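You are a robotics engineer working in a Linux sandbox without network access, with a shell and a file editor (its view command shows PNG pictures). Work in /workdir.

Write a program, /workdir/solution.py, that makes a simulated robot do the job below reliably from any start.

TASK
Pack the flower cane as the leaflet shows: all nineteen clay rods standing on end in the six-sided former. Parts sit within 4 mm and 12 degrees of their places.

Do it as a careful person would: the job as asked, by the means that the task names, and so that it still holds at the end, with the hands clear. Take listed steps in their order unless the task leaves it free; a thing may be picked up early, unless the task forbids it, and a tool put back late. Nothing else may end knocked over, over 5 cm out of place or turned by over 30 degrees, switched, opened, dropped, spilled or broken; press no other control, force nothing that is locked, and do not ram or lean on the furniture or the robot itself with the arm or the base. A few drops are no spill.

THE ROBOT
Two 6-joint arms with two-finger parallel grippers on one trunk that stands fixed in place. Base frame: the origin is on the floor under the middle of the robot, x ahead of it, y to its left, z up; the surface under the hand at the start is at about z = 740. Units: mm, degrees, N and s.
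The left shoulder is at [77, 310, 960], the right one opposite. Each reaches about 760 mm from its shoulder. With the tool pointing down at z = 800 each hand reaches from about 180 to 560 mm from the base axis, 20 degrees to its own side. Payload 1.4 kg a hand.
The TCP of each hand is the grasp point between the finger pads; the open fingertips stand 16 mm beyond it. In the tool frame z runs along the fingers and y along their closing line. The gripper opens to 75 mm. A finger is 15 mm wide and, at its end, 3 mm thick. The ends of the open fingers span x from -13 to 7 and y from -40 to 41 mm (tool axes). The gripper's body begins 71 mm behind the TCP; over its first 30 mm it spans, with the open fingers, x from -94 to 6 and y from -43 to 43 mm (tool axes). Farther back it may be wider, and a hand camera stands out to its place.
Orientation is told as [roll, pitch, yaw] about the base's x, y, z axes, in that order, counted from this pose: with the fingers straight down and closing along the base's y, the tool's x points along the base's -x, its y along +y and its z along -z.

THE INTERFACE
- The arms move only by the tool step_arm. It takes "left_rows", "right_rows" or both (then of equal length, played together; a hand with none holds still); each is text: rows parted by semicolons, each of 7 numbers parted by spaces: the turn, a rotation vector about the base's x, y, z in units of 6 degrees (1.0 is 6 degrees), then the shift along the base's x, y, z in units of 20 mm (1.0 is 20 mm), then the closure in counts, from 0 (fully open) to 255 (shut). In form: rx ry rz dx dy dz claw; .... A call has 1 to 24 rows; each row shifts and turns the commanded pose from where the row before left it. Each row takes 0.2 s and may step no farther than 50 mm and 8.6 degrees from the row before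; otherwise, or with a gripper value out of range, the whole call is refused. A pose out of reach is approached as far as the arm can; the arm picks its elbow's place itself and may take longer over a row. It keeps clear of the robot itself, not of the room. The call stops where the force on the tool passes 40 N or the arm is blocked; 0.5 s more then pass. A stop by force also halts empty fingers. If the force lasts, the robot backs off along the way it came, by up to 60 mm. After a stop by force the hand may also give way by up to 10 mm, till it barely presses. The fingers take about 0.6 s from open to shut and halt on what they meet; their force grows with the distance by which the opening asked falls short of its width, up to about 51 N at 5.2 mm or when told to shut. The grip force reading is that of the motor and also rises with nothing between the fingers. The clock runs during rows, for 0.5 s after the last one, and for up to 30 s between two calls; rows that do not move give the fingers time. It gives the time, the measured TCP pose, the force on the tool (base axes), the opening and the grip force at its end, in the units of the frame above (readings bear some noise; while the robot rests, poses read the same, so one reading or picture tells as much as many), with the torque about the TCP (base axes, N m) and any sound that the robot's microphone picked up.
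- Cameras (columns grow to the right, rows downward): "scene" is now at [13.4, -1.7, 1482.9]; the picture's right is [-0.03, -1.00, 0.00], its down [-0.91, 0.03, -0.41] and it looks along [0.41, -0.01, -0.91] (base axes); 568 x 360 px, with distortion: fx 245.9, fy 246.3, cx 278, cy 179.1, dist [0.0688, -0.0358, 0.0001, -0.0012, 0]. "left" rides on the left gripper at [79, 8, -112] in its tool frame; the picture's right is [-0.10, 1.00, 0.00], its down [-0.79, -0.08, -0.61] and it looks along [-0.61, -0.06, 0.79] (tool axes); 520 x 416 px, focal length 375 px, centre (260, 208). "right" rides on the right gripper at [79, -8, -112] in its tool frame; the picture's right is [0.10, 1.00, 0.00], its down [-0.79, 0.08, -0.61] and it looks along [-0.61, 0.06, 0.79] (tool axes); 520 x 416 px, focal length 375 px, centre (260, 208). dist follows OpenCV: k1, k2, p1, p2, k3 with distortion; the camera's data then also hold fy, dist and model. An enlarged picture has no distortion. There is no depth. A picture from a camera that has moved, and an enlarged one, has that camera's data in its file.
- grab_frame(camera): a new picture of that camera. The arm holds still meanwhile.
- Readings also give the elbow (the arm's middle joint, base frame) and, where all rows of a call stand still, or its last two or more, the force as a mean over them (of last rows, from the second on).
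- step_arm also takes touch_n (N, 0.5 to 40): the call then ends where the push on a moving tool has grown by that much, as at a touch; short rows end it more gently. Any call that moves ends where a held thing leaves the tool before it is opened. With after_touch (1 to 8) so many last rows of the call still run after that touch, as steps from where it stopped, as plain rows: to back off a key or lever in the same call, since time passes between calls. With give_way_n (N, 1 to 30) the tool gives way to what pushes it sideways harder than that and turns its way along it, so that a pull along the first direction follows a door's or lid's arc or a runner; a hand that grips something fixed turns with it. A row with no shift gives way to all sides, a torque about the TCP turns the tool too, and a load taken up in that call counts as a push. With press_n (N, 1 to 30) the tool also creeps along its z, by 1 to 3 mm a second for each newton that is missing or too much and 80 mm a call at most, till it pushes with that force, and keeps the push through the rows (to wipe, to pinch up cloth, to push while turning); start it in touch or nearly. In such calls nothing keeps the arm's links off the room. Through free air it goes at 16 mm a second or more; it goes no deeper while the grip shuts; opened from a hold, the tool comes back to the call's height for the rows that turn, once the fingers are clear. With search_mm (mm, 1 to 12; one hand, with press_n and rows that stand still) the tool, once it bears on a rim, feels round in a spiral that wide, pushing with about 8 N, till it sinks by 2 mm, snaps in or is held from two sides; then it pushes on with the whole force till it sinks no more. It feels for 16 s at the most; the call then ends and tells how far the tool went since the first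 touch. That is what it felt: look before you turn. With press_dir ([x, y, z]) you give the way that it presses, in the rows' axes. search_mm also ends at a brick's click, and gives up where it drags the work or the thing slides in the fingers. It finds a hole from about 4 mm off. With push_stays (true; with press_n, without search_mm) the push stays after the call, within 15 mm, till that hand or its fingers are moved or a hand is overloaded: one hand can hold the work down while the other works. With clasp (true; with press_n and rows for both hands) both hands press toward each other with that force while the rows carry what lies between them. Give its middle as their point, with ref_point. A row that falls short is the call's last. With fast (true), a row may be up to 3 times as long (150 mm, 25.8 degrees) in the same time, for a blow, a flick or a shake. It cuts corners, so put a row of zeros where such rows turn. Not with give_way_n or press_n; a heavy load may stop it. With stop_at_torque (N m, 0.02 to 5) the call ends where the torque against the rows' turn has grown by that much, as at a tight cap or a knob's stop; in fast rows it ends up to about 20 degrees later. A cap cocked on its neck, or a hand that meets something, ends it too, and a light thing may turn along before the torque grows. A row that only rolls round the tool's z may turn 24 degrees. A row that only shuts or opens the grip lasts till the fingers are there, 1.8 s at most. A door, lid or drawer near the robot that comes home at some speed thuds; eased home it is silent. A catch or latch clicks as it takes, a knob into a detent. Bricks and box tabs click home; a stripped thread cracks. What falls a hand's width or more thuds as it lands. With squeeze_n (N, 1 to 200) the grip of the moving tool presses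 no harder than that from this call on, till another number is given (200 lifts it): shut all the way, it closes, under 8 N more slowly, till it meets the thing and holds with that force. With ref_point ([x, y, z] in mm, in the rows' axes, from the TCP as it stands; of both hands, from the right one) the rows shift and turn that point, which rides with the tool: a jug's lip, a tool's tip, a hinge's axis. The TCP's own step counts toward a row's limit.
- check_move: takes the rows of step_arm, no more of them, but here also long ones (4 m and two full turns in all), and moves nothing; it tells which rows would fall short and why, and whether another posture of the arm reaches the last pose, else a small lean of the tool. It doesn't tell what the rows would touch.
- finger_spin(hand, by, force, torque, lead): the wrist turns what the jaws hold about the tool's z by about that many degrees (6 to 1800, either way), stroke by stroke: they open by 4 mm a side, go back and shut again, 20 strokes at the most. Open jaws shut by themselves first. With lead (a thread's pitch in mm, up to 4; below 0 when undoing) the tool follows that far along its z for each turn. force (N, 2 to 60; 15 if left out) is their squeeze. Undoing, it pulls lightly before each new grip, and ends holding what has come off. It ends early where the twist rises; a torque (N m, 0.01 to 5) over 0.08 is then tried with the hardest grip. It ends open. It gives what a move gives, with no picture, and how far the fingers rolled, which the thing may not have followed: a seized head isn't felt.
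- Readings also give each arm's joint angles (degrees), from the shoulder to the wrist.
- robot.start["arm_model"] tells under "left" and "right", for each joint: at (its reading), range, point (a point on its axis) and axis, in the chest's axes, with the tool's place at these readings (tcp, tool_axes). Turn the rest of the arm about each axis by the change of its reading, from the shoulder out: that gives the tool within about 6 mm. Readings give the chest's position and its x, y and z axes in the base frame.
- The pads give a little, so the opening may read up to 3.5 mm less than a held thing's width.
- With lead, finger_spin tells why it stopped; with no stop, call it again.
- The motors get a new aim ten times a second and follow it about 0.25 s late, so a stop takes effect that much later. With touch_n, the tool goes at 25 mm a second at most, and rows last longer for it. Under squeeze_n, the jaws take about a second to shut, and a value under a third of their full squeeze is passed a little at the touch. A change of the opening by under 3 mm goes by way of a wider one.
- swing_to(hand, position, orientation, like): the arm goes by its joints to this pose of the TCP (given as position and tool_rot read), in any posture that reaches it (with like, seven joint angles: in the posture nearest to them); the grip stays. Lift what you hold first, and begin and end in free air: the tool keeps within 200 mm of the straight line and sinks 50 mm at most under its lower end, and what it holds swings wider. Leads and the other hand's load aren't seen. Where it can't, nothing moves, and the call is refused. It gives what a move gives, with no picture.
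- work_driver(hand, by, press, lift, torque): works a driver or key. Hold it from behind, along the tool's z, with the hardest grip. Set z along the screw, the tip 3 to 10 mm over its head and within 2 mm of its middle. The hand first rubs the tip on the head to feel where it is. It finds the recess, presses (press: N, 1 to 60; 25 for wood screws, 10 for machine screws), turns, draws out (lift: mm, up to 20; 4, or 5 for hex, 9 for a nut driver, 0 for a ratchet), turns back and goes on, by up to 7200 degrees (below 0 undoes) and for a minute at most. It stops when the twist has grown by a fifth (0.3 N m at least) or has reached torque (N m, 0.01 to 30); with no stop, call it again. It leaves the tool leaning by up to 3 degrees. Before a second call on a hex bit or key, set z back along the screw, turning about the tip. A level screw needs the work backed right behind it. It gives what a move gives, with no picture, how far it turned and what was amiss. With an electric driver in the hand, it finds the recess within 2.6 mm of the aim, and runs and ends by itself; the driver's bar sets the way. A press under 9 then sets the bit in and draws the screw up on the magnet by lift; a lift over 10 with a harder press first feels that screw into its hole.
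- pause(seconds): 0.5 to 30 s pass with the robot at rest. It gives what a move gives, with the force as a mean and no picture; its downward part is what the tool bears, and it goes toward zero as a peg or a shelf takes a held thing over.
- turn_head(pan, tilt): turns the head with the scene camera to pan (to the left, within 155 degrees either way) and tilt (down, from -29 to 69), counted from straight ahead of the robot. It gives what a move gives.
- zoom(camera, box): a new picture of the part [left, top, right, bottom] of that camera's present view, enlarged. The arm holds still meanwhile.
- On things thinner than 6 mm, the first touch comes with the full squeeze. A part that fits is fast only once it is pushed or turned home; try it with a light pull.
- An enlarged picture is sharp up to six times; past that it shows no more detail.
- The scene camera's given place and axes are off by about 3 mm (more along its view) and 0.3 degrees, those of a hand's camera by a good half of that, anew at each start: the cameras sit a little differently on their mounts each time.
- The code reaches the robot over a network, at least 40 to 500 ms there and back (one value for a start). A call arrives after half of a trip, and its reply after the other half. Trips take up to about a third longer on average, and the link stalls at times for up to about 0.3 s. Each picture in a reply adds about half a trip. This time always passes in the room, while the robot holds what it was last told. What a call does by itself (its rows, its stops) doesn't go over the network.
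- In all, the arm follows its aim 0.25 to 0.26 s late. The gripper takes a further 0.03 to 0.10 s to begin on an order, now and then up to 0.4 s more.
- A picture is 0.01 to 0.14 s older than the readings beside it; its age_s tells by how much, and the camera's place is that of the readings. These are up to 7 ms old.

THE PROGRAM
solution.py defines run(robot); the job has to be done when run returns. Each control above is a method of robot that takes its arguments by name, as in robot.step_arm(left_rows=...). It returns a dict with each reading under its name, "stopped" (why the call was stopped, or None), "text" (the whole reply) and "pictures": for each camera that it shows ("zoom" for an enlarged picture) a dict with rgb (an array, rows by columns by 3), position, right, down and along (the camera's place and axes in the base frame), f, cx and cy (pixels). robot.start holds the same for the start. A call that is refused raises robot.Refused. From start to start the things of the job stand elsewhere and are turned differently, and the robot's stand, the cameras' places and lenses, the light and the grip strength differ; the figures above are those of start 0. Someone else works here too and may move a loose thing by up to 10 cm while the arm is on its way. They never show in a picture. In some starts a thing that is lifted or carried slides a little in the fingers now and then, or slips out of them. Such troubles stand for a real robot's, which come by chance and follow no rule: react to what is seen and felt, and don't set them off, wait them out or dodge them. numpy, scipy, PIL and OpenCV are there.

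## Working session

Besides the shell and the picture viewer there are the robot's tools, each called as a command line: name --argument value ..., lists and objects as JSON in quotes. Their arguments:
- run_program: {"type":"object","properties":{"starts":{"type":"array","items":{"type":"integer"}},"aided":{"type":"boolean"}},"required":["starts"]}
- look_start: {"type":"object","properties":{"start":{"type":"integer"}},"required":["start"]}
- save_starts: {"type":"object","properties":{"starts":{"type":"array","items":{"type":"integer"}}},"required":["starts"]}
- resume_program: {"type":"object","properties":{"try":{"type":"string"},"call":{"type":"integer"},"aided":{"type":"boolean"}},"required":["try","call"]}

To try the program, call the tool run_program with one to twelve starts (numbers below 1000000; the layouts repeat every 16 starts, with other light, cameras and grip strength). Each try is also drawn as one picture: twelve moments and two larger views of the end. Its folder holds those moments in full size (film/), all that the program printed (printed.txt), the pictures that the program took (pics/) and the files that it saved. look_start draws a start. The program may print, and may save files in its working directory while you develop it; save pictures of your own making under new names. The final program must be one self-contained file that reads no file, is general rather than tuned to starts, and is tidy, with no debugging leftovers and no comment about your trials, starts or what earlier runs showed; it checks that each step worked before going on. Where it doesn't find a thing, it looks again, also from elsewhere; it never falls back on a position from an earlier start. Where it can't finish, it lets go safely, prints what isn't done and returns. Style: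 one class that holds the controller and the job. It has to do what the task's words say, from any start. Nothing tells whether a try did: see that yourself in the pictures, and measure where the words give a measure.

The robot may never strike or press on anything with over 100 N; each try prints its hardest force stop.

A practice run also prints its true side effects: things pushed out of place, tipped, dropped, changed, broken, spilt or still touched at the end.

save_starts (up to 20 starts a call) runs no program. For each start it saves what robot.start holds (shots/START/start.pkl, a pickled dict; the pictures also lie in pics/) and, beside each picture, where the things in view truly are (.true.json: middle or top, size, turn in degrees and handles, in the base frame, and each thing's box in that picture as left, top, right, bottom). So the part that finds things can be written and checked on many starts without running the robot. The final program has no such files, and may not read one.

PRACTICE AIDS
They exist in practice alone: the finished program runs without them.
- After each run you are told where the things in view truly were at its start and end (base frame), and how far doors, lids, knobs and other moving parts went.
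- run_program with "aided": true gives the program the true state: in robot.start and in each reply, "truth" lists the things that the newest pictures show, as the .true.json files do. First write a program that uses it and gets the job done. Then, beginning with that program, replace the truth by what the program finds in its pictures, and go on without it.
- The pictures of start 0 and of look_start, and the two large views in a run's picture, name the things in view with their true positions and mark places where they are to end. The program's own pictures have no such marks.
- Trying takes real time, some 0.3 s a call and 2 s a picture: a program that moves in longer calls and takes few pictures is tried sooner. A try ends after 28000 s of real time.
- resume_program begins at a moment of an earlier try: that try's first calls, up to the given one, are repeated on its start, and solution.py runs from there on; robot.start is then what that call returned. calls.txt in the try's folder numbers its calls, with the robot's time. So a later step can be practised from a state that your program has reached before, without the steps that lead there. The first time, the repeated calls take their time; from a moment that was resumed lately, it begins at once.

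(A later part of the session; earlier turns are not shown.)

```bash
cd /workdir && cat src/c_kin.py
```

```text
# ---------------------------------------------------------------- arms

FINGERS_DOWN = np.diag([-1., 1., -1.])
WRIST_TO_TCP, TCP_TO_TIPS = np.array([44, 0, 166.3]), np.array([1, 0, 14.5])
UPPER_ARM, FOREARM, WRIST_LINK = np.array([0, 0, 264.]), np.array([245, 0, 60.]), np.array([0, 0, -74.])
JOINT_LIMITS = np.array([[-140, -88, -88, -178, -88, -118], [140, 118, 85, -2, 88, 118]])

# How far each joint stays behind its command when it goes up or down, and how much that scatters.
USUAL_LAG = np.array([[.3, 1.2, .7, .55, .6, .65], [-.35, -1.6, -.8, -.7, -.6, -.6]])
LAG_SCATTER = np.array([.07, .12, .2, .22, .1, .1])

# What the readings don't tell: joint zeros, sag, wind-up of the gears, the place of the arm's base and
# of its hand, and a remainder that holds only near the present posture.
ZERO, SAG, WINDUP, BASE, MOUNT, NEARBY = slice(0, 6), slice(6, 10), slice(10, 16), slice(16, 19), slice(19, 25), slice(25, 31)
USUAL_ERRORS = np.r_[np.zeros(10), .45, .08, .15, .1, .17, .1, np.zeros(15)]
ERROR_SPREAD = np.r_[1.2, 1.2, 1.5, 2, 2, 2.5, 1, 1, 3, 3, .15, .04, .08, .08, .08, .08, 9, 9, 3,
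                     3, 3, 3, 1.5, 1.5, 1.5, 1.5, 1.5, 1.5, .3, .3, .3]


def forward(arm, joints):
    """The TCP's pose at these joint angles, and the levers of the hand's weight about joints 2 to 5."""
    q = np.moveaxis(joints, -1, 0)
    R1 = spin(2, q[0])
    R2, R3, R4 = (R1 @ spin(1, a) for a in np.cumsum(q[1:4], 0))
    R = R4 @ spin(0, q[4]) @ spin(2, q[5]) @ FINGERS_DOWN
    p2 = arm.shoulder + 20 * R1[..., 0]
    p3 = p2 + R2 @ UPPER_ARM
    p4 = p3 + R3 @ FOREARM
    wrist = p4 + R4 @ WRIST_LINK
    mass = wrist + R @ [10., 0, 60]
    axles = ((R1[..., 1], p2), (R1[..., 1], p3), (R1[..., 1], p4), (R4[..., 0], wrist))
    levers = np.stack([np.cross(mass - point, axis)[..., 2] for axis, point in axles], -1)
    return pose(R, wrist + R @ WRIST_TO_TCP), levers / 400


def inverse(arm, T):
    """The joint angles for a pose of the TCP, and the elbow's bend, which is 0 out of reach."""
    w = T[..., :3, 3] - T[..., :3, :3] @ WRIST_TO_TCP - arm.shoulder
    swing = np.degrees(np.arctan2(w[..., 1], w[..., 0]))
    M = spin(2, -swing) @ T[..., :3, :3] @ FINGERS_DOWN
    pitch = np.arctan2(M[..., 0, 2], M[..., 2, 2])
    r = np.hypot(w[..., 0], w[..., 1]) - 20 - WRIST_LINK[2] * np.sin(pitch)
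    z = w[..., 2] - WRIST_LINK[2] * np.cos(pitch)
    a, b = UPPER_ARM[2], np.linalg.norm(FOREARM)
    bend = np.arccos(np.clip((r * r + z * z - a * a - b * b) / (2 * a * b), -1, 1))
    lean = np.arctan2(r, z) - np.arctan2(b * np.sin(bend), a + b * np.cos(bend))
    elbow = bend - math.atan2(FOREARM[0], FOREARM[2])
    rest = [lean, elbow, pitch - lean - elbow, -np.arcsin(np.clip(M[..., 1, 2], -1, 1)), np.arctan2(M[..., 1, 0], M[..., 1, 1])]
    return np.stack([swing, *np.degrees(rest)], -1), np.degrees(bend)


def sagging(arm, joints, errors):
    bent = np.zeros(np.broadcast_shapes(joints.shape, errors[..., ZERO].shape))
    bent[..., 1:5] = errors[..., SAG] * forward(arm, joints)[1]
    return errors[..., ZERO] + bent


def mounting(errors):
    return nudged(shift(*TCP_TO_TIPS), errors[..., MOUNT])


def displacement(errors):
    step = errors[..., NEARBY].copy()
    step[..., :3] += errors[..., BASE]
    return step


def link_angles(arm, errors=None):
    """Where the links stand: the motors are ahead of them by a share of the lag."""
    errors = arm.errors if errors is None else errors
    return arm.reading - errors[..., WINDUP] * (arm.command - arm.reading)


def hand_pose(arm, links=None, errors=None):
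    """The true pose of the hand, as far as it is known."""
    errors = arm.errors if errors is None else errors
    links = link_angles(arm, errors) if links is None else links
    return nudged(forward(arm, links + sagging(arm, links, errors))[0] @ mounting(errors), displacement(errors))


def tool_pose(arm, H):
    back = displacement(arm.errors)
    return pose(turned(-back[3:]) @ H[..., :3, :3], H[..., :3, 3] - back[:3]) @ invert(mounting(arm.errors))


def links_for(arm, H):
    true = inverse(arm, tool_pose(arm, H))[0]
    return true - sagging(arm, true - sagging(arm, true, arm.errors), arm.errors)


def strain(arm, H):
    """How awkward these hand poses are for the arm: infinite where it can't work at them."""
    joints, bend = inverse(arm, tool_pose(arm, H))
    joints = joints - arm.errors[ZERO]
    spare = np.minimum(joints - JOINT_LIMITS[0], JOINT_LIMITS[1] - joints).min(-1)
    cost = (np.maximum(56 - bend, 0) / 12) ** 2 + (np.maximum(14 - spare, 0) / 6) ** 2 + (joints[..., 4] / 60) ** 2
    return np.where((bend > 25) & (spare > 4), cost, np.inf)


def sensitivity(arm, T):
    """How a thing that the hand's camera sees at T would move with each of the arm's errors."""
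    relative = invert(hand_pose(arm)) @ T
    return difference(hand_pose(arm, errors=arm.errors + 1e-2 * np.eye(len(arm.errors))) @ relative, T).T / 1e-2


def doubt(arm, T):
    """The covariance of a pose that is measured with the hand's camera."""
    J = sensitivity(arm, T)
    return J @ arm.spread @ J.T


def hand_solids(arm, gap):
    """The hand's convex pieces, with how much more room than the fingertips each needs."""
    pieces = finger_corners(gap) + BODY + [carry(arm.camera, CAMERA)]
    return list(zip(pieces, (0, 0, 2, 2, 4, 4, 5, 5, 5)))


def clearance(solids, poses, points, ground):
    """The room between the hand, at each of these poses, and the points and the ground."""
    room = np.full(len(poses), 30.)
    local = carry(invert(poses), points)
    for corners, extra in solids:
        floor = ground if extra < 4 else TILE_Z + 3
        room = np.minimum(room, carry(poses, corners)[..., 2].min(1) - floor - extra + 1.5)
        i, j = np.nonzero(((local > corners.min(0) - 30) & (local < corners.max(0) + 30)).all(2))
        planes = faces(corners)
        np.minimum.at(room, i, (local[i, j] @ planes[:, :3].T + planes[:, 3]).max(1) - extra)
    return room


def level_pose(yaw, tilt, position):
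    """A hand whose fingers close level, across the yaw, and lean toward it by the tilt."""
    return pose(spin(2, yaw) @ spin(1, -np.asarray(tilt, float)) @ FINGERS_DOWN, position)


def lean_cost(H):
    """A hand that leans far sees less, above all when it leans away from its camera."""
    tilt = np.degrees(np.arcsin(np.clip(-H[..., 2, 0], -1, 1)))
    return (np.maximum(tilt - 10, 0) / 25) ** 2 + (np.maximum(-tilt, 0) / 22) ** 2


def grips_on(rod):
    """Every way to take a rod as it rests: the hand's poses in the rod's frame, with widths and costs."""
    body, T = RODS[rod.kind], rod.pose
    corners = carry(T, body.corners)
    low, top = corners[:, 2].min(), corners[:, 2].max()
    if stands(T):
        depth = 11. if rod.kind == "filler" else 9.
        ways = [(T[:3, :3] @ spin(2, angle)[:, 0], carry(T, np.array([x, y, 0])), cost) for angle, x, y, cost in body.grips]
    else:
        depth = top - low - (1. if rod.kind in ("filler", "leaf") else 2.5)
        ways = [(np.cross(UP, T[:3, 2]), T[:3, 3] + along * T[:3, 2], 0) for along in (-9, -4, 4, 9)]
        ways.append((T[:3, 2], T[:3, 3], 1))
    tilts = np.arange(-45, 56, 5)
    pad = np.insert(np.vstack([dotted(PAD * s + (1 - s) * PAD.mean(0), 1) for s in (1, .8, .6)]), 1, 0, axis=1)
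    pads = carry(level_pose(0, tilts, (0, 0, 0)), pad)
    lowest = pads[..., 2].min(1)
    used = pads[..., 2] < lowest[:, None] + min(depth, 10)
    ahead = (pads[..., 0] * used).sum(1) / used.sum(1)
    poses, widths, costs = [], [], []
    for (closing, middle, cost), sign in itertools.product(ways, (1, -1)):
        across = sign * unit(closing * [1, 1, 0])
        span, front = corners @ across, np.cross(across, UP)
        middle = (middle + across * ((span.max() + span.min()) / 2 - middle @ across)) * [1, 1, 0]
        tips = middle - np.outer(ahead, front) + np.outer(top - depth - lowest, UP)
        poses.append(invert(T) @ level_pose(math.degrees(math.atan2(front[1], front[0])), tilts, tips))
        widths += [np.ptp(span)] * len(tilts)
        costs += [cost] * len(tilts)
    return Record(poses=np.vstack(poses), widths=np.array(widths), costs=np.array(costs, float))
```

```bash
cd /workdir && sed -n 1,370p src/d_job.py
```

```text
# ---------------------------------------------------------------- the job

SQUEEZE = 6.
JAW_PLAY, RELEASE_PLAY = 15., 7.
STAGING_COST = 4.5


def raised(T, by):
    return shift(z=by) @ T


class CanePacker:
    """Controls both arms and packs the cane. A step that goes wrong raises RuntimeError."""

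    def __init__(self, robot):
        self.robot = robot
        self.arms = [self.make_arm("left", 1), self.make_arm("right", -1)]
        self.scene_gains = colour_gains(robot.start["pictures"]["scene"])
        self.former = None
        self.cards, self.clutter, self.spots, self.loose = [], np.zeros((0, 3)), [], []
        self.slots = [Record(kind=kind, place=place, rod=None) for kind, place in slot_poses()]

    def make_arm(self, side, sign):
        start = self.robot.start
        arm = Record(side=side, sign=sign, shoulder=np.array([60., 300 * sign, 960]), claw=0, held=None,
                     errors=USUAL_ERRORS.copy(), spread=np.diag(ERROR_SPREAD ** 2), lag=USUAL_LAG.copy(),
                     gains=np.ones(3), parked=False, calibrated=False)
        self.read(arm, start)
        arm.command = arm.reading.copy()
        tips = forward(arm, arm.reading)[0] @ shift(*TCP_TO_TIPS)
        arm.camera = invert(tips) @ make_view(start["pictures"][side], arm.gains).pose
        return arm

    # ------------------------------------------------------------ moving

    @staticmethod
    def read(arm, reply):
        """Takes the joint angles from a reply, sharpened with its reading of the TCP."""
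        j, s = reply[arm.side + "_joint angles"], -arm.sign
        joints = np.array([s * j[0], j[1], j[3] - 90, j[4] - 90, s * (90 - j[5]), -s * j[6]])
        rotation = Rotation.from_euler("xyz", reply[arm.side + "_tool_rot"], degrees=True).as_matrix()
        told, reckoned = pose(rotation @ FINGERS_DOWN, reply[arm.side + "_position"]), forward(arm, joints)[0]
        weights = np.array([.5, .5, .5, 1, 1, 1])
        J = difference(forward(arm, joints + .01 * np.eye(6))[0], reckoned).T / .01 * weights[:, None]
        arm.reading = joints + np.linalg.solve(J.T @ J + np.eye(6), J.T @ (weights * difference(told, reckoned)))
        arm.gap = reply[arm.side + "_finger_gap"]

    def resync(self, arm):
        """Makes the robot's commanded pose a known one again: the pose at which the arm stands."""
        T = forward(arm, arm.reading)[0]
        angles = Rotation.from_matrix(T[:3, :3] @ FINGERS_DOWN).as_euler("xyz", degrees=True)
        arm.command = arm.reading.copy()
        try:
            self.read(arm, self.robot.swing_to(hand=arm.side, position=T[:3, 3].tolist(), orientation=angles.tolist()))
        except self.robot.Refused as refusal:
            print(f"The {arm.side} arm keeps its command: {refusal}")

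    def send(self, arm, commands, **options):
        """Plays joint commands as rows of step_arm."""
        path = [arm.command]
        for command in commands:
            step = difference(forward(arm, command)[0], forward(arm, path[-1])[0])
            count = 1 + int(max(np.linalg.norm(step[:3]) / 44, np.linalg.norm(step[3:]) / 7.8))
            path += list(np.linspace(path[-1], command, count + 1)[1:])
        for first in range(0, len(path) - 1, 24):
            batch = np.array(path[first:first + 25])
            tools = forward(arm, batch)[0]
            steps = difference(tools[1:], tools[:-1])
            rows = ";".join(" ".join(f"{v:.5f}" for v in (*step[3:] / 6, *step[:3] / 20)) + f" {arm.claw}" for step in steps)
            before = forward(arm, arm.reading)[0]
            reply = self.robot.step_arm(**{arm.side + "_rows": rows}, **options)
            self.read(arm, reply)
            self.time = reply["time"]  #D
            arm.command, arm.parked = batch[-1], False
            self.forget(arm, difference(forward(arm, arm.reading)[0], before))
            if reply["stopped"] or np.abs(arm.command - arm.reading).max() > 6:
                self.log("STOP", reply["stopped"], arm.command - arm.reading, reply[arm.side + "_force"], reply["text"][-300:])  #D
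                self.resync(arm)
                raise RuntimeError(f"the {arm.side} arm stopped: {reply['stopped'] or 'it fell short'}")

    @staticmethod
    def forget(arm, step):
        """What was learnt about one posture fades as the hand leaves it."""
        keep = np.ones(len(arm.errors))
        keep[NEARBY] = math.exp(-.01 - np.linalg.norm(step[:3]) / 300 - np.linalg.norm(step[3:]) / 50)
        arm.errors = arm.errors * keep
        arm.spread = arm.spread * np.outer(keep, keep) + np.diag((1 - keep ** 2) * ERROR_SPREAD ** 2)

    @staticmethod
    def route(arm, waypoints, stride):
        """Link angles, one set a row, from where the arm is through the waypoints."""
        path = [link_angles(arm)]
        for goal in waypoints:
            tools = forward(arm, np.linspace(path[-1], goal, 9))[0]
            steps = difference(tools[1:], tools[:-1])
            size = max(np.linalg.norm(steps[:, :3], axis=1).max() / stride, np.linalg.norm(steps[:, 3:], axis=1).max() / 6.5)
            path += list(np.linspace(path[-1], goal, math.ceil(8 * size) + 2)[1:])

    def move(self, arm, waypoints, stride=34., free=True):
        """Goes through link angles. Each joint is commanded ahead of its goal by its lag, which is
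        learnt anew where the arm is free of contact."""
        path = self.route(arm, waypoints, stride)
        path = np.vstack([path[:-1], path[-2] + np.outer((.45, .8, 1), path[-1] - path[-2])])
        gain = 1 + arm.errors[WINDUP]
        way, ways = np.zeros(6), []
        for step in np.diff(path, axis=0):
            way = np.where(np.abs(step) > 1e-3, np.sign(step), way)
            ways.append(way)
        way = np.where(np.abs(path[-1] - path[0]) + np.ptp(path, axis=0) > .02, way, 0)
        idle = .6 * (arm.command - path[0])
        leads = np.array([np.select([w * np.abs(way) > 0, w * np.abs(way) < 0], arm.lag * gain, idle) for w in ways])
        commands = np.vstack([path[0] + .8 * leads[0] + .2 * idle, path[1:] + leads])
        commands = np.clip(commands, JOINT_LIMITS[0] + .3, JOINT_LIMITS[1] - .3)
        self.send(arm, np.vstack([commands, commands[-1]]))
        self.moves.append((arm.side, path[-1] - path[0], way, arm.lag.copy(), arm.command - arm.reading, path[-1] - link_angles(arm), free, path[-1]))  #D
        if free:
            arm.lag += .5 * (arm.command - arm.reading - arm.lag) * [way > 0, way < 0]
            arm.lag = USUAL_LAG * np.clip(arm.lag / USUAL_LAG, .2, 2.2)

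    def reach(self, arm, *goals, **options):
        """Moves the hand through these poses."""
        goals = np.array(goals)
        if inverse(arm, tool_pose(arm, goals))[1].min() < 5:
            raise RuntimeError(f"the {arm.side} arm can't reach there")
        self.move(arm, links_for(arm, goals), **options)

    def settle(self, arm, goal, frame, bounds, tries=5, free=True):
        """Corrects the hand's pose until a frame that rides with it (given as it lies at the goal) is
        within bounds along and about its own axes. Only the joints that help are moved. Gives the
        largest error that is left, as a share of its bound."""
        ride, scale = invert(goal) @ frame, both(frame[:3, :3]).T / np.array(bounds)[:, None]
        subsets = np.array(list(itertools.product((0, 1), repeat=6))[1:])
        for turn in range(tries + 1):
            links = link_angles(arm)
            here = hand_pose(arm) @ ride
            error = scale @ difference(frame, here)
            if np.abs(error).max() <= 1 or turn == tries:
                break
            J = scale @ difference(hand_pose(arm, links + .01 * np.eye(6)) @ ride, here).T / .01
            noise = ((J * LAG_SCATTER) ** 2).sum(0)
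            parts = J * subsets[:, None]
            gram = np.swapaxes(parts, 1, 2) @ parts + np.diag(.05 * noise / LAG_SCATTER + 1e-6)
            steps = np.linalg.solve(gram, (error @ parts)[..., None])[..., 0]
            reversing = steps * (arm.command - arm.reading) < 0
            cost = ((error - steps @ J.T) ** 2).sum(1) + (subsets * (1 + reversing)) @ noise
            self.move(arm, [links + steps[cost.argmin()]], stride=8, free=free)
        self.log("  settle", turn, error * bounds)  #D
        return np.abs(error).max()

    def jaws(self, arm, gap):
        """Opens the fingers to this gap, or shuts them gently at 0."""
        arm.claw = int(np.clip(round(255 * (1 - gap / 75)), 0, 255))
        self.send(arm, np.tile(arm.command, (3, 1)), squeeze_n=SQUEEZE)

    def obstacles(self, without=None):
        """Points on everything that stands on the table."""
        points = [self.clutter] + [carry(rod.pose, RODS[rod.kind].skin)
                                   for rod in self.rods() if rod is not without]
        if self.former is not None:
            points.append(carry(self.former, FORMER.skin))
        return np.vstack(points)

    def travel(self, arm, goal, gap=None):
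        """Takes the hand, with what it holds, to a pose by the lowest way that is clear."""
        for other in self.arms:
            if other is not arm:
                self.park(other)
        self.cross(arm, goal, gap)

    def cross(self, arm, goal, gap=None):
        if gap is not None:
            arm.claw = int(np.clip(round(255 * (1 - gap / 75)), 0, 255))
        solids, points = hand_solids(arm, max(arm.gap, gap or 0)), self.obstacles()
        if arm.held:
            solids.append((carry(arm.held.pose, RODS[arm.held.kind].corners), 0))
        ends, end, found = np.array([hand_pose(arm), goal]), links_for(arm, goal), []
        inward = unit((arm.shoulder - ends[:, :3, 3]) * [1, 1, 0])
        at_ends = clearance(solids, ends, points, TILE_Z)
        for rise, pull in ((0, 0), (20, 0), (40, 10), (70, 30), (40, 70), (110, 70), (90, 140), (160, 160)):
            vias = pose(None, rise * UP + pull * inward) @ ends
            usable = np.isfinite(strain(arm, vias)) & (rise > 0)
            waypoints = [*links_for(arm, vias)[usable], end]
            poses = hand_pose(arm, self.route(arm, waypoints, 20))
            need = np.minimum(at_ends[:, None] - 2 + .3 * apart(ends[:, None], poses), 16).min(0)
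            found.append(((clearance(solids, poses, points, TILE_Z) - need).min(), waypoints))
            if found[-1][0] >= 0:
                break
        self.log("  travel", len(found), round(max(f[0] for f in found), 1), at_ends)  #D
        self.move(arm, max(found, key=lambda f: f[0])[1])

    def park(self, arm):
        if not arm.parked:
            self.cross(arm, level_pose(40 * arm.sign, 0, (170, 520 * arm.sign, 985)))
            arm.parked = True

    # ------------------------------------------------------------ seeing

    def rods(self):
        return self.loose + [slot.rod for slot in self.slots if slot.rod]

    def look(self, arm, around=None):
        """A picture from the hand, enlarged round these points of the base frame if any are given."""
        camera = hand_pose(arm) @ arm.camera
        if around is None:
            picture = self.robot.grab_frame(camera=arm.side)["pictures"][arm.side]
        else:
            wide = make_view(self.robot.start["pictures"][arm.side], arm.gains)
            spots = np.clip(pixels(wide, carry(invert(camera), around)), 0, wide.size)
            half = wide.size * np.clip((np.ptp(spots, axis=0) / wide.size).max(), .28, .95) / 2
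            middle = np.clip((spots.min(0) + spots.max(0)) / 2, half, wide.size - half)
            frame = np.r_[middle - half, middle + half].astype(int).tolist()
            picture = self.robot.zoom(camera=arm.side, box=frame)["pictures"]["zoom"]
        view = make_view(picture, arm.gains)
        view.pose, view.picture = camera, picture
        for corners in finger_corners(arm.gap) + BODY[:1]:
            block(view, carry(invert(arm.camera), corners))
        return view

    @staticmethod
    def learn(arm, view, seen, truth, information):
        """Updates the arm's errors from a thing that was seen at one pose and truly is at another."""
        relative, before = invert(hand_pose(arm)) @ seen, arm.errors
        noise = np.linalg.inv(information) + np.linalg.inv(firmness(.12, .06))
        for _ in range(3):
            seen = hand_pose(arm) @ relative
            J = sensitivity(arm, seen)
            K = arm.spread @ J.T @ np.linalg.inv(J @ arm.spread @ J.T + noise)
            arm.errors = before + K @ (difference(truth, seen) + J @ (arm.errors - before))
        arm.spread = arm.spread - K @ J @ arm.spread
        view.pose = hand_pose(arm) @ arm.camera
        return hand_pose(arm) @ relative

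    def survey(self):
        """Finds the former, the leaflets and the loose rods with the head's camera."""
        for arm in self.arms:
            self.park(arm)
        self.robot.turn_head(pan=0, tilt=57)
        picture = self.robot.grab_frame(camera="scene")["pictures"]["scene"]
        self.scene_gains = colour_gains(picture)
        whole, parts = make_view(picture, self.scene_gains), []
        for x, y in itertools.product((570, 320), (0, 390, -390)):
            half = whole.size / 6
            middle = np.clip(shows(whole, (x, y, TILE_Z + HALF)), half, whole.size - half)
            frame = np.r_[middle - half, middle + half].astype(int).tolist()
            parts.append(make_view(self.robot.zoom(camera="scene", box=frame)["pictures"]["zoom"], self.scene_gains))
        if self.former is None:
            contrast, T = spot_former(whole)
            view = min(parts, key=lambda part: np.abs(shows(part, T[:3, 3]) / part.size - .5).max())
            fit = track(view, FORMER, T, firmness([8, 8, .05], [.05, .05, 5]), (6, 4, 3, 2))
            if contrast < .35 or fit.support < .3:
                raise RuntimeError("the former isn't in view")
            self.former = pose(spin(2, heading(fit.pose)), (*fit.pose[:2, 3], FLOOR_Z))
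            self.cards = spot_leaflets(whole)
            self.clutter = clutter_points(whole, self.cards)
        self.loose = []
        for kind in KINDS:
            wanted = sum(slot.kind == kind and not slot.rod for slot in self.slots)
            found = [f for view in parts for f in spot_rods(view, kind, self.off_limits(view))] if wanted else []
            chosen = []
            for fit, T in sorted(found, key=lambda f: -f[0]):
                if fit > .3 and len(chosen) < wanted and all(apart(T, rod.pose) > 14 for rod in chosen):
                    chosen.append(Record(kind=kind, pose=T, sure=False))
            self.loose += chosen
        self.spots = level_spots(whole, self.former)
        self.log("survey", self.former[:2, 3], heading(self.former), len(self.loose), len(self.spots), [(r.kind, r.pose[:3, 3]) for r in self.loose if not stands(r.pose)])  #D

    def off_limits(self, view):
        """Where clay colours in a picture don't show loose rods: on the leaflets and in the former."""
        mask = np.zeros_like(view.covered)
        for card in self.cards:
            paint(mask, shows(view, np.vstack([.93 * card[:2] + .07 * card[2:], card[2:]])))
        if any(slot.rod for slot in self.slots):
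            paint(mask, shows(view, carry(self.former, prism(regular(56, 6), 10, 2 * HALF))))
        return mask

    def calibrate(self, arm):
        """Learns where the fingertips are in the hand's picture, and the arm's errors from views of the former."""
        self.travel(arm, level_pose(-25 * arm.sign, 0, (290, 170 * arm.sign, 880)), 75)
        arm.gains = colour_gains(self.look(arm).picture)
        for step in range(4):
            view = self.look(arm)
            view.blockers, fingers, hand = [], fingers_shape(arm.gap), hand_pose(arm)
            fit = track(view, fingers, hand, firmness(4, .15), (9, 6, 4, 3, 2, 2))
            self.log("fingers", fit.support, (invert(hand) @ fit.pose)[:3, 3])  #D
            self.draw(view, fingers, fit.pose)  #D
            if fit.support > .7:
                arm.camera = invert(pose(hand[:3, :3], fit.pose[:3, 3])) @ view.pose
                break
            self.cross(arm, level_pose(-25 * arm.sign, 0, (250 + 40 * step, 40 * step * arm.sign, 880)))
        else:
            raise RuntimeError(f"the {arm.side} fingertips can't be made out")
        middle = self.former[:3, 3]
        bearing = math.degrees(math.atan2(*(middle - arm.shoulder)[1::-1]))
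        solids, points, seen = hand_solids(arm, 75), self.obstacles(), 0
        for yaw in (0, 55, -55, 25, -25):
            tilts, backs = (a.ravel() for a in np.meshgrid(np.arange(0, 46, 5), np.arange(0, 300, 15)))
            poses = level_pose(bearing + yaw, tilts, middle + 85 * UP)
            poses[:, :3, 3] -= (poses[:, :3, :3] @ [-.4, 0, .92]) * backs[:, None]
            poses[:, :2, 3] -= (poses[:, :2, :3] @ [-.4, 0, .92]) * 70
            cost = strain(arm, poses) + backs / 40 + ((tilts - 20) / 20) ** 2
            cost[clearance(solids, poses, points, TILE_Z) < 25] = np.inf
            if np.isfinite(cost.min()):
                self.travel(arm, poses[cost.argmin()])
                seen += self.sight_former(arm, self.look(arm))
            if seen == 3:
                break
        if not seen:
            raise RuntimeError(f"the {arm.side} hand doesn't find the former")
        arm.calibrated = True
        self.log("calibrated", arm.side, arm.errors)  #D

    def sight_former(self, arm, view):
        """Fixes the hand's pose from the former and the rods in it. Tells whether they were made out."""
        packed = [(RODS[slot.rod.kind], invert(self.former) @ slot.rod.pose) for slot in self.slots if slot.rod]
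        thing = joined([(FORMER, np.eye(4))] + packed)
        others = [planes @ invert(rod.pose) for rod in self.loose if apart(rod.pose, self.former) < 170
                  for planes in RODS[rod.kind].solids]
        spread = doubt(arm, self.former)
        prior = np.linalg.inv(6 * spread + np.linalg.inv(firmness(1, .3)))
        scale = view.focal[0] / np.linalg.norm(view.pose[:3, 3] - self.former[:3, 3])
        reach = 3 * scale * math.sqrt(np.trace(spread[:3, :3]))
        fits = []
        for attempt in range(3):
            if attempt == 0 and reach > 8:
                continue
            start = lock_on(view, thing, self.former, round(min(reach + 10, 60) * attempt)) if attempt else self.former
            fits.append(track(view, thing, start, prior, (7, 5, 3, 2, 2), others, self.former))
            if fits[-1].support > .6:
                break
        fit = max(fits, key=lambda f: f.support)
        self.log("  former", len(fits), round(reach), round(fit.support, 2), fit.count, difference(fit.pose, self.former))  #D
        self.draw(view, thing, fit.pose, others)  #D
        if fit.support < .4 or fit.count < 35:
            return False
        self.learn(arm, view, fit.pose, self.former, fit.information + prior)
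        return True

    def fit_resting(self, view, kind, guesses, reach, others, evidence=None):
        """The best fit of a resting rod from among the guesses, or None."""
        ranked = match_outlines(view, clay_patch(view, kind) if evidence is None else evidence, kind, guesses, reach)
        tried, fits = [], []
        for area, share, T in ranked:
            if len(tried) == 6 or area < .85 * ranked[0][0] or share < .2:
                break
            if any(np.linalg.norm(turn_of(T[:3, :3] @ other[:3, :3].T)) < 22 for other in tried):
                continue
            tried.append(T)
            fit = track(view, RODS[kind], T, firmness(6, [1, 1, 1 if kind == "centre" and stands(T) else 10]), (7, 5, 3, 2, 2), others)
            fit.pose = pose(spin(2, heading(fit.pose @ invert(T))) @ T[:3, :3], fit.pose[:3, 3])
            fit.score = fit.support + area / ranked[0][0] + (.6 * pale_end(view, fit.pose) if kind == "petal" and stands(T) else 0)
            fit.share = share
            fits.append(fit)
        self.log("  fits", kind, [(round(f.support, 2), round(f.share, 2), round(f.score, 2), round(heading(f.pose)) if stands(f.pose) else "ly") for f in fits])  #D
        best = max(fits, key=lambda f: f.score, default=None)
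        if best: self.draw(view, RODS[kind], best.pose, others)  #D
        return best if best and best.support > .45 and best.count > 20 else None

    def solids_near(self, T, without=None):
        solids = [planes @ invert(self.former) for planes in FORMER.solids] if apart(T, self.former) < 130 else []
        return solids + [planes @ invert(rod.pose) for rod in self.rods()
                         if rod is not without and apart(rod.pose, T) < 90 for planes in RODS[rod.kind].solids]

    def sight_rod(self, arm, rod):
        """Measures a loose rod with the hand's camera."""
        view, T = self.look(arm), rod.pose
        reach = min(7 + 2.5 * math.sqrt(np.trace(doubt(arm, T)[:2, :2])), 26)
        ground = carry(T, RODS[rod.kind].corners)[:, 2].min()
```

```bash
cd /workdir && sed -n 371,711p src/d_job.py; cat src/z_dev.py
```

```text
        guesses = [T] if rod.sure else rest_poses(rod.kind, *T[:2, 3], ground, not stands(T))
        fit = self.fit_resting(view, rod.kind, guesses, reach, self.solids_near(T, rod))
        if not fit:
            raise RuntimeError(f"the {rod.kind} rod isn't where it was")
        self.log("  rod", round(reach), difference(fit.pose, T))  #D
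        rod.pose = fit.pose
        if not rod.sure:
            rod.pose = self.learn(arm, view, fit.pose, pose(fit.pose[:3, :3], T[:3, 3]), firmness([3, 3, 3], 50))
        rod.sure = True

    def sight_held(self, arm, firm):
        """Measures how the rod sits in the fingers."""
        rod, hand = arm.held, hand_pose(arm)
        body, T = RODS[rod.kind], hand @ rod.pose
        view = self.look(arm, carry(T, 1.35 * body.corners))
        axes = both(hand[:3, :3])
        prior = axes @ firmness([4, 1, 4], [1.5, 8, 2.5 if firm else 8]) @ axes.T
        fits = []
        for swings, twists in (((0,), (0,)), (range(-40, 41, 8), range(-30, 31, 15))):
            guesses = [hand @ pose(spin(1, a)) @ rod.pose @ pose(spin(2, b)) for a in swings for b in twists]
            for _, _, guess in match_outlines(view, clay_patch(view, rod.kind), rod.kind, guesses, 9)[:4]:
                fits.append(track(view, body, guess, prior, (12, 8, 5, 3, 2), anchor=pose(guess[:3, :3], T[:3, 3])))
            if max(fit.support for fit in fits) > .7:
                break
        fit = max(fits, key=lambda f: f.support)
        self.log("  held", len(fits), round(fit.support, 2), fit.count, difference(invert(hand) @ fit.pose, rod.pose), "gap", arm.gap)  #D
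        self.draw(view, body, fit.pose)  #D
        if fit.support < .4:
            raise RuntimeError(f"the {rod.kind} rod can't be made out in the fingers")
        rod.pose = invert(hand) @ fit.pose

    def check_held(self, arm, view):
        """Tells whether the rod still sits in the fingers as it did, and masks it in the picture."""
        rod = arm.held
        T = hand_pose(arm) @ rod.pose
        fit = track(view, RODS[rod.kind], T, firmness(1.5, 2), (5, 3, 2), self.solids_near(T))
        step = np.linalg.norm(pixels(view, carry(invert(view.pose) @ fit.pose, RODS[rod.kind].corners))
                              - pixels(view, carry(invert(view.pose) @ T, RODS[rod.kind].corners)), axis=1).max()
        self.log("  still held", round(fit.support, 2), fit.count, round(step, 1), difference(fit.pose, T))  #D
        return fit.support > .4 and step < 2.5

    def sight_all(self, arm):
        """Fixes the poses of the hand and of the rod that it holds over the former."""
        view = self.look(arm)
        if not self.check_held(arm, view):
            self.sight_held(arm, False)
        block(view, carry(invert(arm.camera) @ arm.held.pose, RODS[arm.held.kind].corners))
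        return self.sight_former(arm, view)

    # ------------------------------------------------------------ planning

    def open_slots(self):
        """The slots that may be filled next. Petals go round the ring, so that only the last is tight."""
        empty = [slot for slot in self.slots if not slot.rod]
        empty = [slot for slot in empty if slot.kind == empty[0].kind]
        placed = [slot.place for slot in self.slots if slot.rod and slot.kind == "petal"]
        if empty and empty[0].kind == "petal" and placed:
            return [slot for slot in empty if any(apart(slot.place, other) < 25 for other in placed)]
        return empty

    def grip_costs(self, arm, poses, widths, play, without, ground, costs):
        """Adds the cost of tight room to the costs of hand poses."""
        costs = costs.copy()
        points = self.obstacles(without)
        for width in np.unique(widths.round()):
            k = np.flatnonzero(np.isfinite(costs) & (widths.round() == width))
            if len(k):
                near = points[np.linalg.norm(points[:, :2] - poses[k[0], :2, 3], axis=1) < 290]
                room = np.minimum(*(clearance(hand_solids(arm, gap), poses[k], near, ground) for gap in (width, width + play)))
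                costs[k] += np.where(room > 1, (np.maximum(5 - room, 0) / 3) ** 2, np.inf)
        return costs

    def pick_costs(self, arm, rod, grips):
        poses = rod.pose @ grips.poses
        costs = np.maximum(strain(arm, poses), strain(arm, raised(poses, 45))) + grips.costs + .5 * lean_cost(poses)
        ground = carry(rod.pose, RODS[rod.kind].corners)[:, 2].min()
        return self.grip_costs(arm, poses, grips.widths, JAW_PLAY, rod, ground, costs)

    def slot_costs(self, arm, slot, grips, drops):
        """For each grip: the cost of filling the slot with it, the rod's pose there, and how far it falls."""
        turns = np.arange(0, 360, 15) if slot.kind == "centre" else np.zeros(1)
        places = self.former @ slot.place @ pose(spin(2, turns))
        poses = places[:, None] @ grips.poses
        costs = np.maximum(strain(arm, raised(poses, 5)), strain(arm, raised(poses, 50))) + lean_cost(poses)
        best, each = costs.argmin(0), np.arange(len(grips.poses))
        poses, costs = poses[best, each], costs[best, each] + grips.costs
        costs = np.array([self.grip_costs(arm, raised(poses, drop), grips.widths, RELEASE_PLAY, None, FLOOR_Z, costs)
                          + drop / 6 for drop in drops])
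        return costs.min(0), places[best], np.array(drops)[costs.argmin(0)]

    def staging(self, rod, slot):
        """Poses at which a rod could be put down on the way to its slot, and what is left to do from each."""
        others = [other.pose for other in self.loose if other is not rod]
        spots = [s for s in self.spots if all(np.linalg.norm(s[:2] - T[:2, 3]) > 65 for T in others)]
        places = np.array([resting(rod.kind, None, yaw, *s) for s in spots for yaw in range(0, 360, 30)]).reshape(-1, 4, 4)
        grips = grips_on(Record(kind=rod.kind, pose=np.eye(4)))
        left = 30 + np.abs(places[:, 1, 3] - self.former[1, 3]) / 20
        for arm in self.arms:
            costs = self.slot_costs(arm, slot, grips, (3, 13))[0]
            k = [i for i in np.argsort(costs)[:40] if np.isfinite(costs[i])]
            if k:
                poses = places[:, None] @ grips.poses[k]
                left = np.minimum(left, (strain(arm, poses) + .5 * lean_cost(poses) + costs[k]).min(1))
        return np.vstack([places, places @ END_OVER_END]), np.r_[left, left] + STAGING_COST

    def best_staging(self, arm, rod, grips, costs, places, left):
        """The cheapest (cost, grip's index, pose) for putting a rod down."""
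        k = np.array([i for i in np.argsort(costs)[:120] if np.isfinite(costs[i])], int)
        if not len(k) or not len(places):
            return np.inf, None, None
        poses = places[:, None] @ grips.poses[k]
        total = (strain(arm, poses) + .3 * lean_cost(poses) + costs[k] + left[:, None]
                 + apart(places, hand_pose(arm) if arm.held else rod.pose)[:, None] / 400)
        for corners, extra in hand_solids(arm, 30)[-3::2]:
            lowest = (poses[..., 2, :3] @ corners.T).min(-1) + poses[..., 2, 3]
            total[lowest < TILE_Z + 3 + extra] = np.inf
        total[poses[..., 2, 2] > -.4] = np.inf
        i, j = np.unravel_index(np.argsort(total, axis=None)[:240], total.shape)
        total = self.grip_costs(arm, poses[i, j], grips.widths[k[j]], JAW_PLAY, rod, TABLE_Z, total[i, j])
        best = total.argmin()
        return total[best], k[j[best]], places[i[best]]

    def plan(self, slot, rods, hand=None):
        """The cheapest way to bring one of the rods nearer to the slot. Grips near the given hand pose come first."""
        plans, picks = [], []
        upright = grips_on(Record(kind=slot.kind, pose=np.eye(4)))
        for arm in self.arms:
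            there = self.slot_costs(arm, slot, upright, (3, 13))[0]
            for rod in rods:
                grips = grips_on(rod)
                costs = self.pick_costs(arm, rod, grips) + .5 * arm.parked
                if hand is not None:
                    costs += np.minimum(np.linalg.norm(difference(rod.pose @ grips.poses, hand)[:, 3:], axis=1) / 12, 2.5) + 2 * arm.parked
                picks.append((arm, rod, grips, costs))
                if stands(rod.pose):
                    k = (costs + there).argmin()
                    plans.append(Record(cost=costs[k] + there[k], arm=arm, rod=rod, grip=grips.poses[k], width=grips.widths[k], direct=True))
        if min((p.cost for p in plans), default=np.inf) > STAGING_COST + 1.5:
            for arm, rod, grips, costs in sorted(picks, key=lambda p: p[3].min())[:3]:
                cost, k, _ = self.best_staging(arm, rod, grips, costs, *self.staging(rod, slot))
                if np.isfinite(cost):
                    plans.append(Record(cost=cost, arm=arm, rod=rod, grip=grips.poses[k], width=grips.widths[k], direct=False))
        best = min(plans, key=lambda p: p.cost, default=None)
        if best is None or not np.isfinite(best.cost):
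            raise RuntimeError(f"no {slot.kind} rod can be taken")
        self.log("plan", slot.kind, round(heading(slot.place)), best.arm.side, best.rod.pose[:3, 3], "cost %.1f width %.1f" % (best.cost, best.width), best.direct, "tilt %.0f" % np.degrees(np.arcsin(-(best.rod.pose @ best.grip)[2, 0])))  #D
        return best

    def next_slot(self):
        """The hardest of the open slots, since each rod that is placed leaves less room."""
        slots = self.open_slots()
        grips = grips_on(Record(kind=slots[0].kind, pose=np.eye(4)))
        return max(slots, key=lambda slot: min(self.slot_costs(arm, slot, grips, (3, 13))[0].min() for arm in self.arms))

    def way_in(self, slot, place):
        """Where the rod goes down with the most room, how much room that is, and where it is then seated."""
        back = invert(self.former)
        others = [(s.kind, back @ s.rod.pose) for s in self.slots if s.rod and apart(s.rod.pose, place) < 60]
        offsets = np.stack(np.meshgrid(np.arange(-7, 3.1, .2), np.arange(-5, 5.1, .2)), -1).reshape(-1, 2)
        room, far = room_around(slot.kind, back @ place, others, offsets), np.linalg.norm(offsets, axis=1)
        entry = (np.minimum(room, 2.4) - .12 * far).argmax()
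        seat = entry
        if slot.kind != "centre":
            miss = np.linalg.norm((offsets - [1.4, 0]) * [1, 1.5], axis=1)
            seat = (miss + 6 * np.maximum(-.15 - room, 0)).argmin()
        return place @ shift(*offsets[entry]), room[entry], place @ shift(*offsets[seat])

    # ------------------------------------------------------------ handling

    def take(self, slot, plan):
        """Looks at the planned rod from above and picks it up. Gives the arm that holds it."""
        rod = plan.rod
        for _ in range(5):
            arm = plan.arm
            goal = rod.pose @ plan.grip
            top = carry(rod.pose, RODS[rod.kind].corners)[:, 2].max()
            above = max(top, TILE_Z + 2 * HALF - 12) - carry(goal, FINGER[0])[:, 2].min()
            hover = raised(goal, above + 10 + 2 * math.sqrt(doubt(arm, goal)[2, 2]))
            self.travel(arm, hover, plan.width + JAW_PLAY)
            self.sight_rod(arm, rod)
            plan = self.plan(slot, [rod], hand_pose(arm))
            goal = rod.pose @ plan.grip
            step = difference(goal, hand_pose(arm))
            if plan.arm is arm and np.linalg.norm(step[:2]) < 12 and np.linalg.norm(step[3:]) < 14 and arm.gap > plan.width + 10:
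                break
        else:
            raise RuntimeError(f"the {rod.kind} rod can't be approached")
        level = pose(spin(2, math.degrees(math.atan2(-goal[0, 1], goal[1, 1]))), goal[:3, 3])
        self.reach(arm, raised(goal, above + 5), stride=12)
        self.settle(arm, raised(goal, above + 5), raised(level, above + 5), (2, 2, 3, 2, 2, 2), 2)
        self.reach(arm, goal, stride=8)
        self.settle(arm, goal, level, (1.2, .9, 1, 1.2, 1.5, 1.5), 3)
        seat = invert(hand_pose(arm)) @ rod.pose
        self.jaws(arm, 0)
        self.log("  grip", arm.gap, round(plan.width, 1))  #D
        if not plan.width - 6 < arm.gap < plan.width + 4:
            raise RuntimeError(f"the fingers didn't close on the {rod.kind} rod")
        self.loose = [other for other in self.loose if other is not rod]
        planned = invert(plan.grip)
        planned[[0, 2], 3] = seat[[0, 2], 3]
        arm.held = Record(kind=rod.kind, pose=planned, width=plan.width)
        self.reach(arm, raised(goal, 20), raised(goal, 45), stride=15)
        self.sight_held(arm, True)
        return arm, plan.direct

    def let_go(self, arm, play):
        """Opens the fingers and lifts them clear. Gives the rod as it should now rest."""
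        hand, rod = hand_pose(arm), arm.held
        arm.held = None
        self.jaws(arm, rod.width + play)
        self.reach(arm, raised(hand, 14), raised(hand, 32), stride=12)
        T = hand @ rod.pose
        T = T @ END_OVER_END if T[2, 2] < 0 else T
        return Record(kind=rod.kind, pose=pose(spin(2, heading(T)), T[:3, 3]), sure=False)

    def held_grip(self, arm):
        return Record(poses=invert(arm.held.pose)[None], widths=np.array([arm.held.width]), costs=np.zeros(1))

    def set_down(self, arm, slot):
        """Stands the held rod on the table, turned so that it can be taken on to its slot."""
        cost, _, place = self.best_staging(arm, arm.held, self.held_grip(arm), np.zeros(1), *self.staging(arm.held, slot))
        if not np.isfinite(cost):
            raise RuntimeError(f"there is nowhere to stand the {slot.kind} rod")
        self.log("set down", place[:3, 3], round(cost, 1))  #D
        self.travel(arm, raised(place, 45) @ invert(arm.held.pose))
        if not self.check_held(arm, self.look(arm)):
            self.sight_held(arm, False)
        goal = place @ invert(arm.held.pose)
        self.reach(arm, raised(goal, 8), stride=12)
        self.settle(arm, raised(goal, 8), raised(place, 8), (4, 4, 2, 1.5, 1.5, 5), 2)
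        self.reach(arm, raised(goal, -2), stride=4, free=False)
        rod = self.let_go(arm, JAW_PLAY)
        rod.pose[2, 3] = place[2, 3]
        self.loose.append(rod)
        return rod

    def insert(self, arm, slot):
        """Lowers the held rod where its slot has room, seats it outward and lets it go."""
        def aim(T, height):
            return raised(T, height) @ invert(arm.held.pose), raised(T, height - HALF)

        def survey_slot():
            costs, places, drops = self.slot_costs(arm, slot, self.held_grip(arm), np.arange(2.5, 17))
            return costs[0], places[0], drops[0]

        cost, place, drop = survey_slot()
        if not np.isfinite(cost):
            return False
        entry, room, seat = self.way_in(slot, place)
        self.log("insert cost %.1f drop %.1f room %.1f" % (cost, drop, room), (invert(place) @ entry)[:2, 3], (invert(place) @ seat)[:2, 3])  #D
        over, slack = 2 * HALF + 5, float(np.clip(.55 * room, .45, 1.2))
        self.travel(arm, aim(entry, over + 8)[0])
        for _ in range(4):
            if not self.sight_all(arm):
                raise RuntimeError("the former can't be made out")
            step = difference(aim(entry, over)[0], hand_pose(arm))
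            self.reach(arm, aim(entry, over)[0], stride=8)
            self.settle(arm, *aim(entry, over), (slack, slack, 2, .8, .8, 1))
            if np.linalg.norm(step[:2]) < 2.5 * room and np.linalg.norm(step[3:]) < 3:
                break
        drop = survey_slot()[2]
        for height in (over - 9, drop + 6) if room < 1.8 else (drop + 6,):
            self.reach(arm, aim(entry, height)[0], stride=5, free=room > 1)
            self.settle(arm, *aim(entry, height), (slack, slack, 3, 1, 1, 1.2), 2, free=room > 1)
        self.sight_all(arm)
        drop = survey_slot()[2]
        if slot.kind == "filler":
            near = place @ shift(-.8)
            self.reach(arm, aim(near, drop)[0], stride=4)
            self.settle(arm, *aim(near, drop), (.8, .6, 1.4, 1, 1, 1), 2)
            self.sight_all(arm)
            self.settle(arm, *aim(near, drop), (.8, .4, 1.4, 1, 1, .8), 4)
            self.settle(arm, *aim(seat, drop), (.6, .3, 1.4, 1.2, 1.2, .8), 1, free=False)
        else:
            self.reach(arm, aim(seat, drop)[0], stride=4, free=False)
            self.settle(arm, *aim(seat, drop), (.7, .8, 1.2, 1.5, 1.5, 1.5), 1, free=False)
        self.sight_all(arm)  #D
        self.log("  release", difference(invert(place) @ hand_pose(arm) @ arm.held.pose, np.eye(4)))  #D
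        slot.rod = self.let_go(arm, RELEASE_PLAY)
        slot.rod.pose[2, 3] = FLOOR_Z + HALF
        self.inspect(arm, slot)
        return True

    def inspect(self, arm, slot):
        """Measures the rods in the former."""
        view = self.look(arm, carry(self.former, prism(regular(50, 6), 15, 2 * HALF)))
        rod, slot.rod = slot.rod, None
        self.loose.append(rod)
        self.sight_former(arm, view)
        self.loose.pop()
        slot.rod = rod
        for s in self.slots:
            if s.rod:
                fit = track(view, RODS[s.kind], s.rod.pose, firmness([2, 2, 1], [1, 1, 5]), (8, 5, 3, 2), self.solids_near(s.rod.pose, s.rod))
                if s is slot: self.draw(view, RODS[s.kind], fit.pose, self.solids_near(s.rod.pose, s.rod))  #D
                if s is slot or np.abs(difference(fit.pose, s.rod.pose)[:2]).max() > .5 or (fit.count and fit.support < .4): self.log("  placed" if s is slot else "   other", s.kind, round(heading(s.place)), round(fit.support, 2), fit.count, difference(invert(self.former @ s.place) @ fit.pose, np.eye(4)))  #D
                if fit.support > .4 and fit.count > 25:
                    s.rod.pose = pose(spin(2, heading(fit.pose)), (*fit.pose[:2, 3], FLOOR_Z + HALF))

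    def fill(self, slot):
        """Brings a rod to the slot, by way of the table where one grip won't do."""
        rods = [rod for rod in self.loose if rod.kind == slot.kind]
        for _ in range(4):
            arm, direct = self.take(slot, self.plan(slot, rods))
            if direct and self.insert(arm, slot):
                return
            rods = [self.set_down(arm, slot)]
        raise RuntimeError(f"the {slot.kind} rod can't be brought to its place")

    def recover(self):
        """Brings the hands back into free air after a step that went wrong."""
        for arm in self.arms:
            if arm.held and arm.gap < arm.held.width - 6:
                arm.held = None
            if arm.held:
                raise SystemExit("held")
            if not arm.parked:
                self.jaws(arm, max(arm.gap, 30))
                self.reach(arm, raised(hand_pose(arm), 25), stride=12)

    def run(self):
        for arm in self.arms:
            self.resync(arm)
        for _ in range(6):
            try:
                self.survey()
                for arm in self.arms:
                    if not arm.calibrated:
                        self.calibrate(arm)
                while self.open_slots():
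                    self.fill(self.next_slot())
                break
            except RuntimeError as trouble:
                self.log("TROUBLE", trouble)  #D
                self.recover()
        for arm in self.arms:
            self.park(arm)


def run(robot):
    CanePacker(robot).run()


import pickle, time, traceback, os
np.set_printoptions(precision=2, suppress=True, linewidth=220)


class Recorder:
    def __init__(s, robot):
        s._r = robot; s.start = robot.start; s.Refused = robot.Refused; s.calls = []
    def __getattr__(s, name):
        def call(**k):
            r = getattr(s._r, name)(**k)
            s.calls.append((name, k, {a: ({c: {x: y for x, y in p.items() if x != 'rgb'} for c, p in b.items()} if a == 'pictures' else b) for a, b in r.items()}))
            return r
        return call


class Dev(CanePacker):
    moves = []; time = 0; drawn = 0
    def log(s, *a):
        print('%d %.0f' % (len(s.robot.calls), s.time), *[round(float(x), 2) if isinstance(x, float) else x for x in a], flush=True)
    def draw(s, view, thing, T, others=()):
        Tc = invert(view.pose) @ T
        m = visible_marks(view, thing, Tc, [p @ view.pose for p in others])
        im = np.uint8(255 * (view.image / 255) ** .8)
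        if len(m):
            sp, ac = projected(view, m, Tc); o, t = find_edges(view, m, sp, ac, 2)
            for p, a, b in zip(sp, o, t): cv2.circle(im, np.int32(p + .5), 1, (0, 255, 0) if abs(a) < .9 and b > 0 else (255, 0, 0), -1)
        os.makedirs('dbg', exist_ok=True); s.drawn += 1
        cv2.imwrite('dbg_%04d_%d.jpg' % (len(s.robot.calls), s.drawn), im[..., ::-1])
    def open_slots(s):
        if sum(x.rod is not None for x in s.slots) >= LIMIT: return []
        return super().open_slots()
    def snapshot(s):
        s.snaps.append((len(s.robot.calls), pickle.dumps({k: v for k, v in s.__dict__.items() if k not in ('robot', 'snaps')})))
    def look(s, *a, **k):
        s.snapshot(); return super().look(*a, **k)


def run(robot):
    t0 = time.time(); rec = Recorder(robot); job = Dev(rec); job.snaps = []
    try:
        job.run()
    except BaseException:
        traceback.print_exc(file=__import__('sys').stdout)
    pickle.dump((robot.start, rec.calls, job.moves, job.snaps), open('log.pkl', 'wb'))
    print('wall %.0f cpu %.0f' % (time.time() - t0, time.process_time()))
```

```bash
cd /workdir && ls; ls runs | tail -20; ls dev tmp | head -100; ls runs/015_start170 | head -20; ls shots | head -40
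```

```text
build.py
dev
pics
runs
shots
solution.py
src
start0
tmp
011_start166
011_start169
011_start170
011_start171
011_start173
011_start175
012_start160
013_start160
013_start161
013_start162
014_start160
015_start162
015_start164
015_start170
015_start175
016_start162
016_start170
016_start175
017_start162
017_start175
dev:
e1.py
e2.py
e3.py
e4.py
e5.py
e6.py
e7.py
e8.py
kin.py
v1.py
vis0.py
x1.py
x2.py
xlib.py

tmp:
a.png
b.png
col.py
fing.pkl
fitfing.py
fitformer.py
fitrods.py
fitshape.py
fitshape2.py
geo.py
hyst.pkl
k1.py
k2.py
k3.py
k4.py
k5.py
kin0.py
m.png
m0.png
m1.png
m2.py
mo.py
mont.py
o1.txt
o2.txt
ortho.py
plot.py
px.pkl
s_centre.png
s_filler.png
s_leaf.png
s_petal.png
shape_centre.pkl
shape_filler.pkl
shape_leaf.pkl
shape_petal.pkl
sol.py
t.py
t2.py
t_aim.py
t_bend.py
t_cls.py
t_cog.py
t_col.py
t_drift.py
t_e8.py
t_hyst.py
t_lag.py
t_mv.py
t_plan.py
t_raw.py
t_round.py
t_scene.py
t_tau.py
t_x2.py
calls.txt
dbg
dbg_0015_1.jpg
dbg_0017_2.jpg
dbg_0019_3.jpg
dbg_0021_4.jpg
dbg_0026_5.jpg
dbg_0028_6.jpg
dbg_0030_7.jpg
dbg_0032_8.jpg
dbg_0034_9.jpg
dbg_0039_10.jpg
dbg_0050_11.jpg
dbg_0059_12.jpg
dbg_0061_13.jpg
dbg_0067_14.jpg
dbg_0070_15.jpg
dbg_0074_16.jpg
dbg_0080_17.jpg
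dbg_0083_18.jpg
0
1
10
11
12
13
14
15
2
3
4
5
6
7
8
9
```

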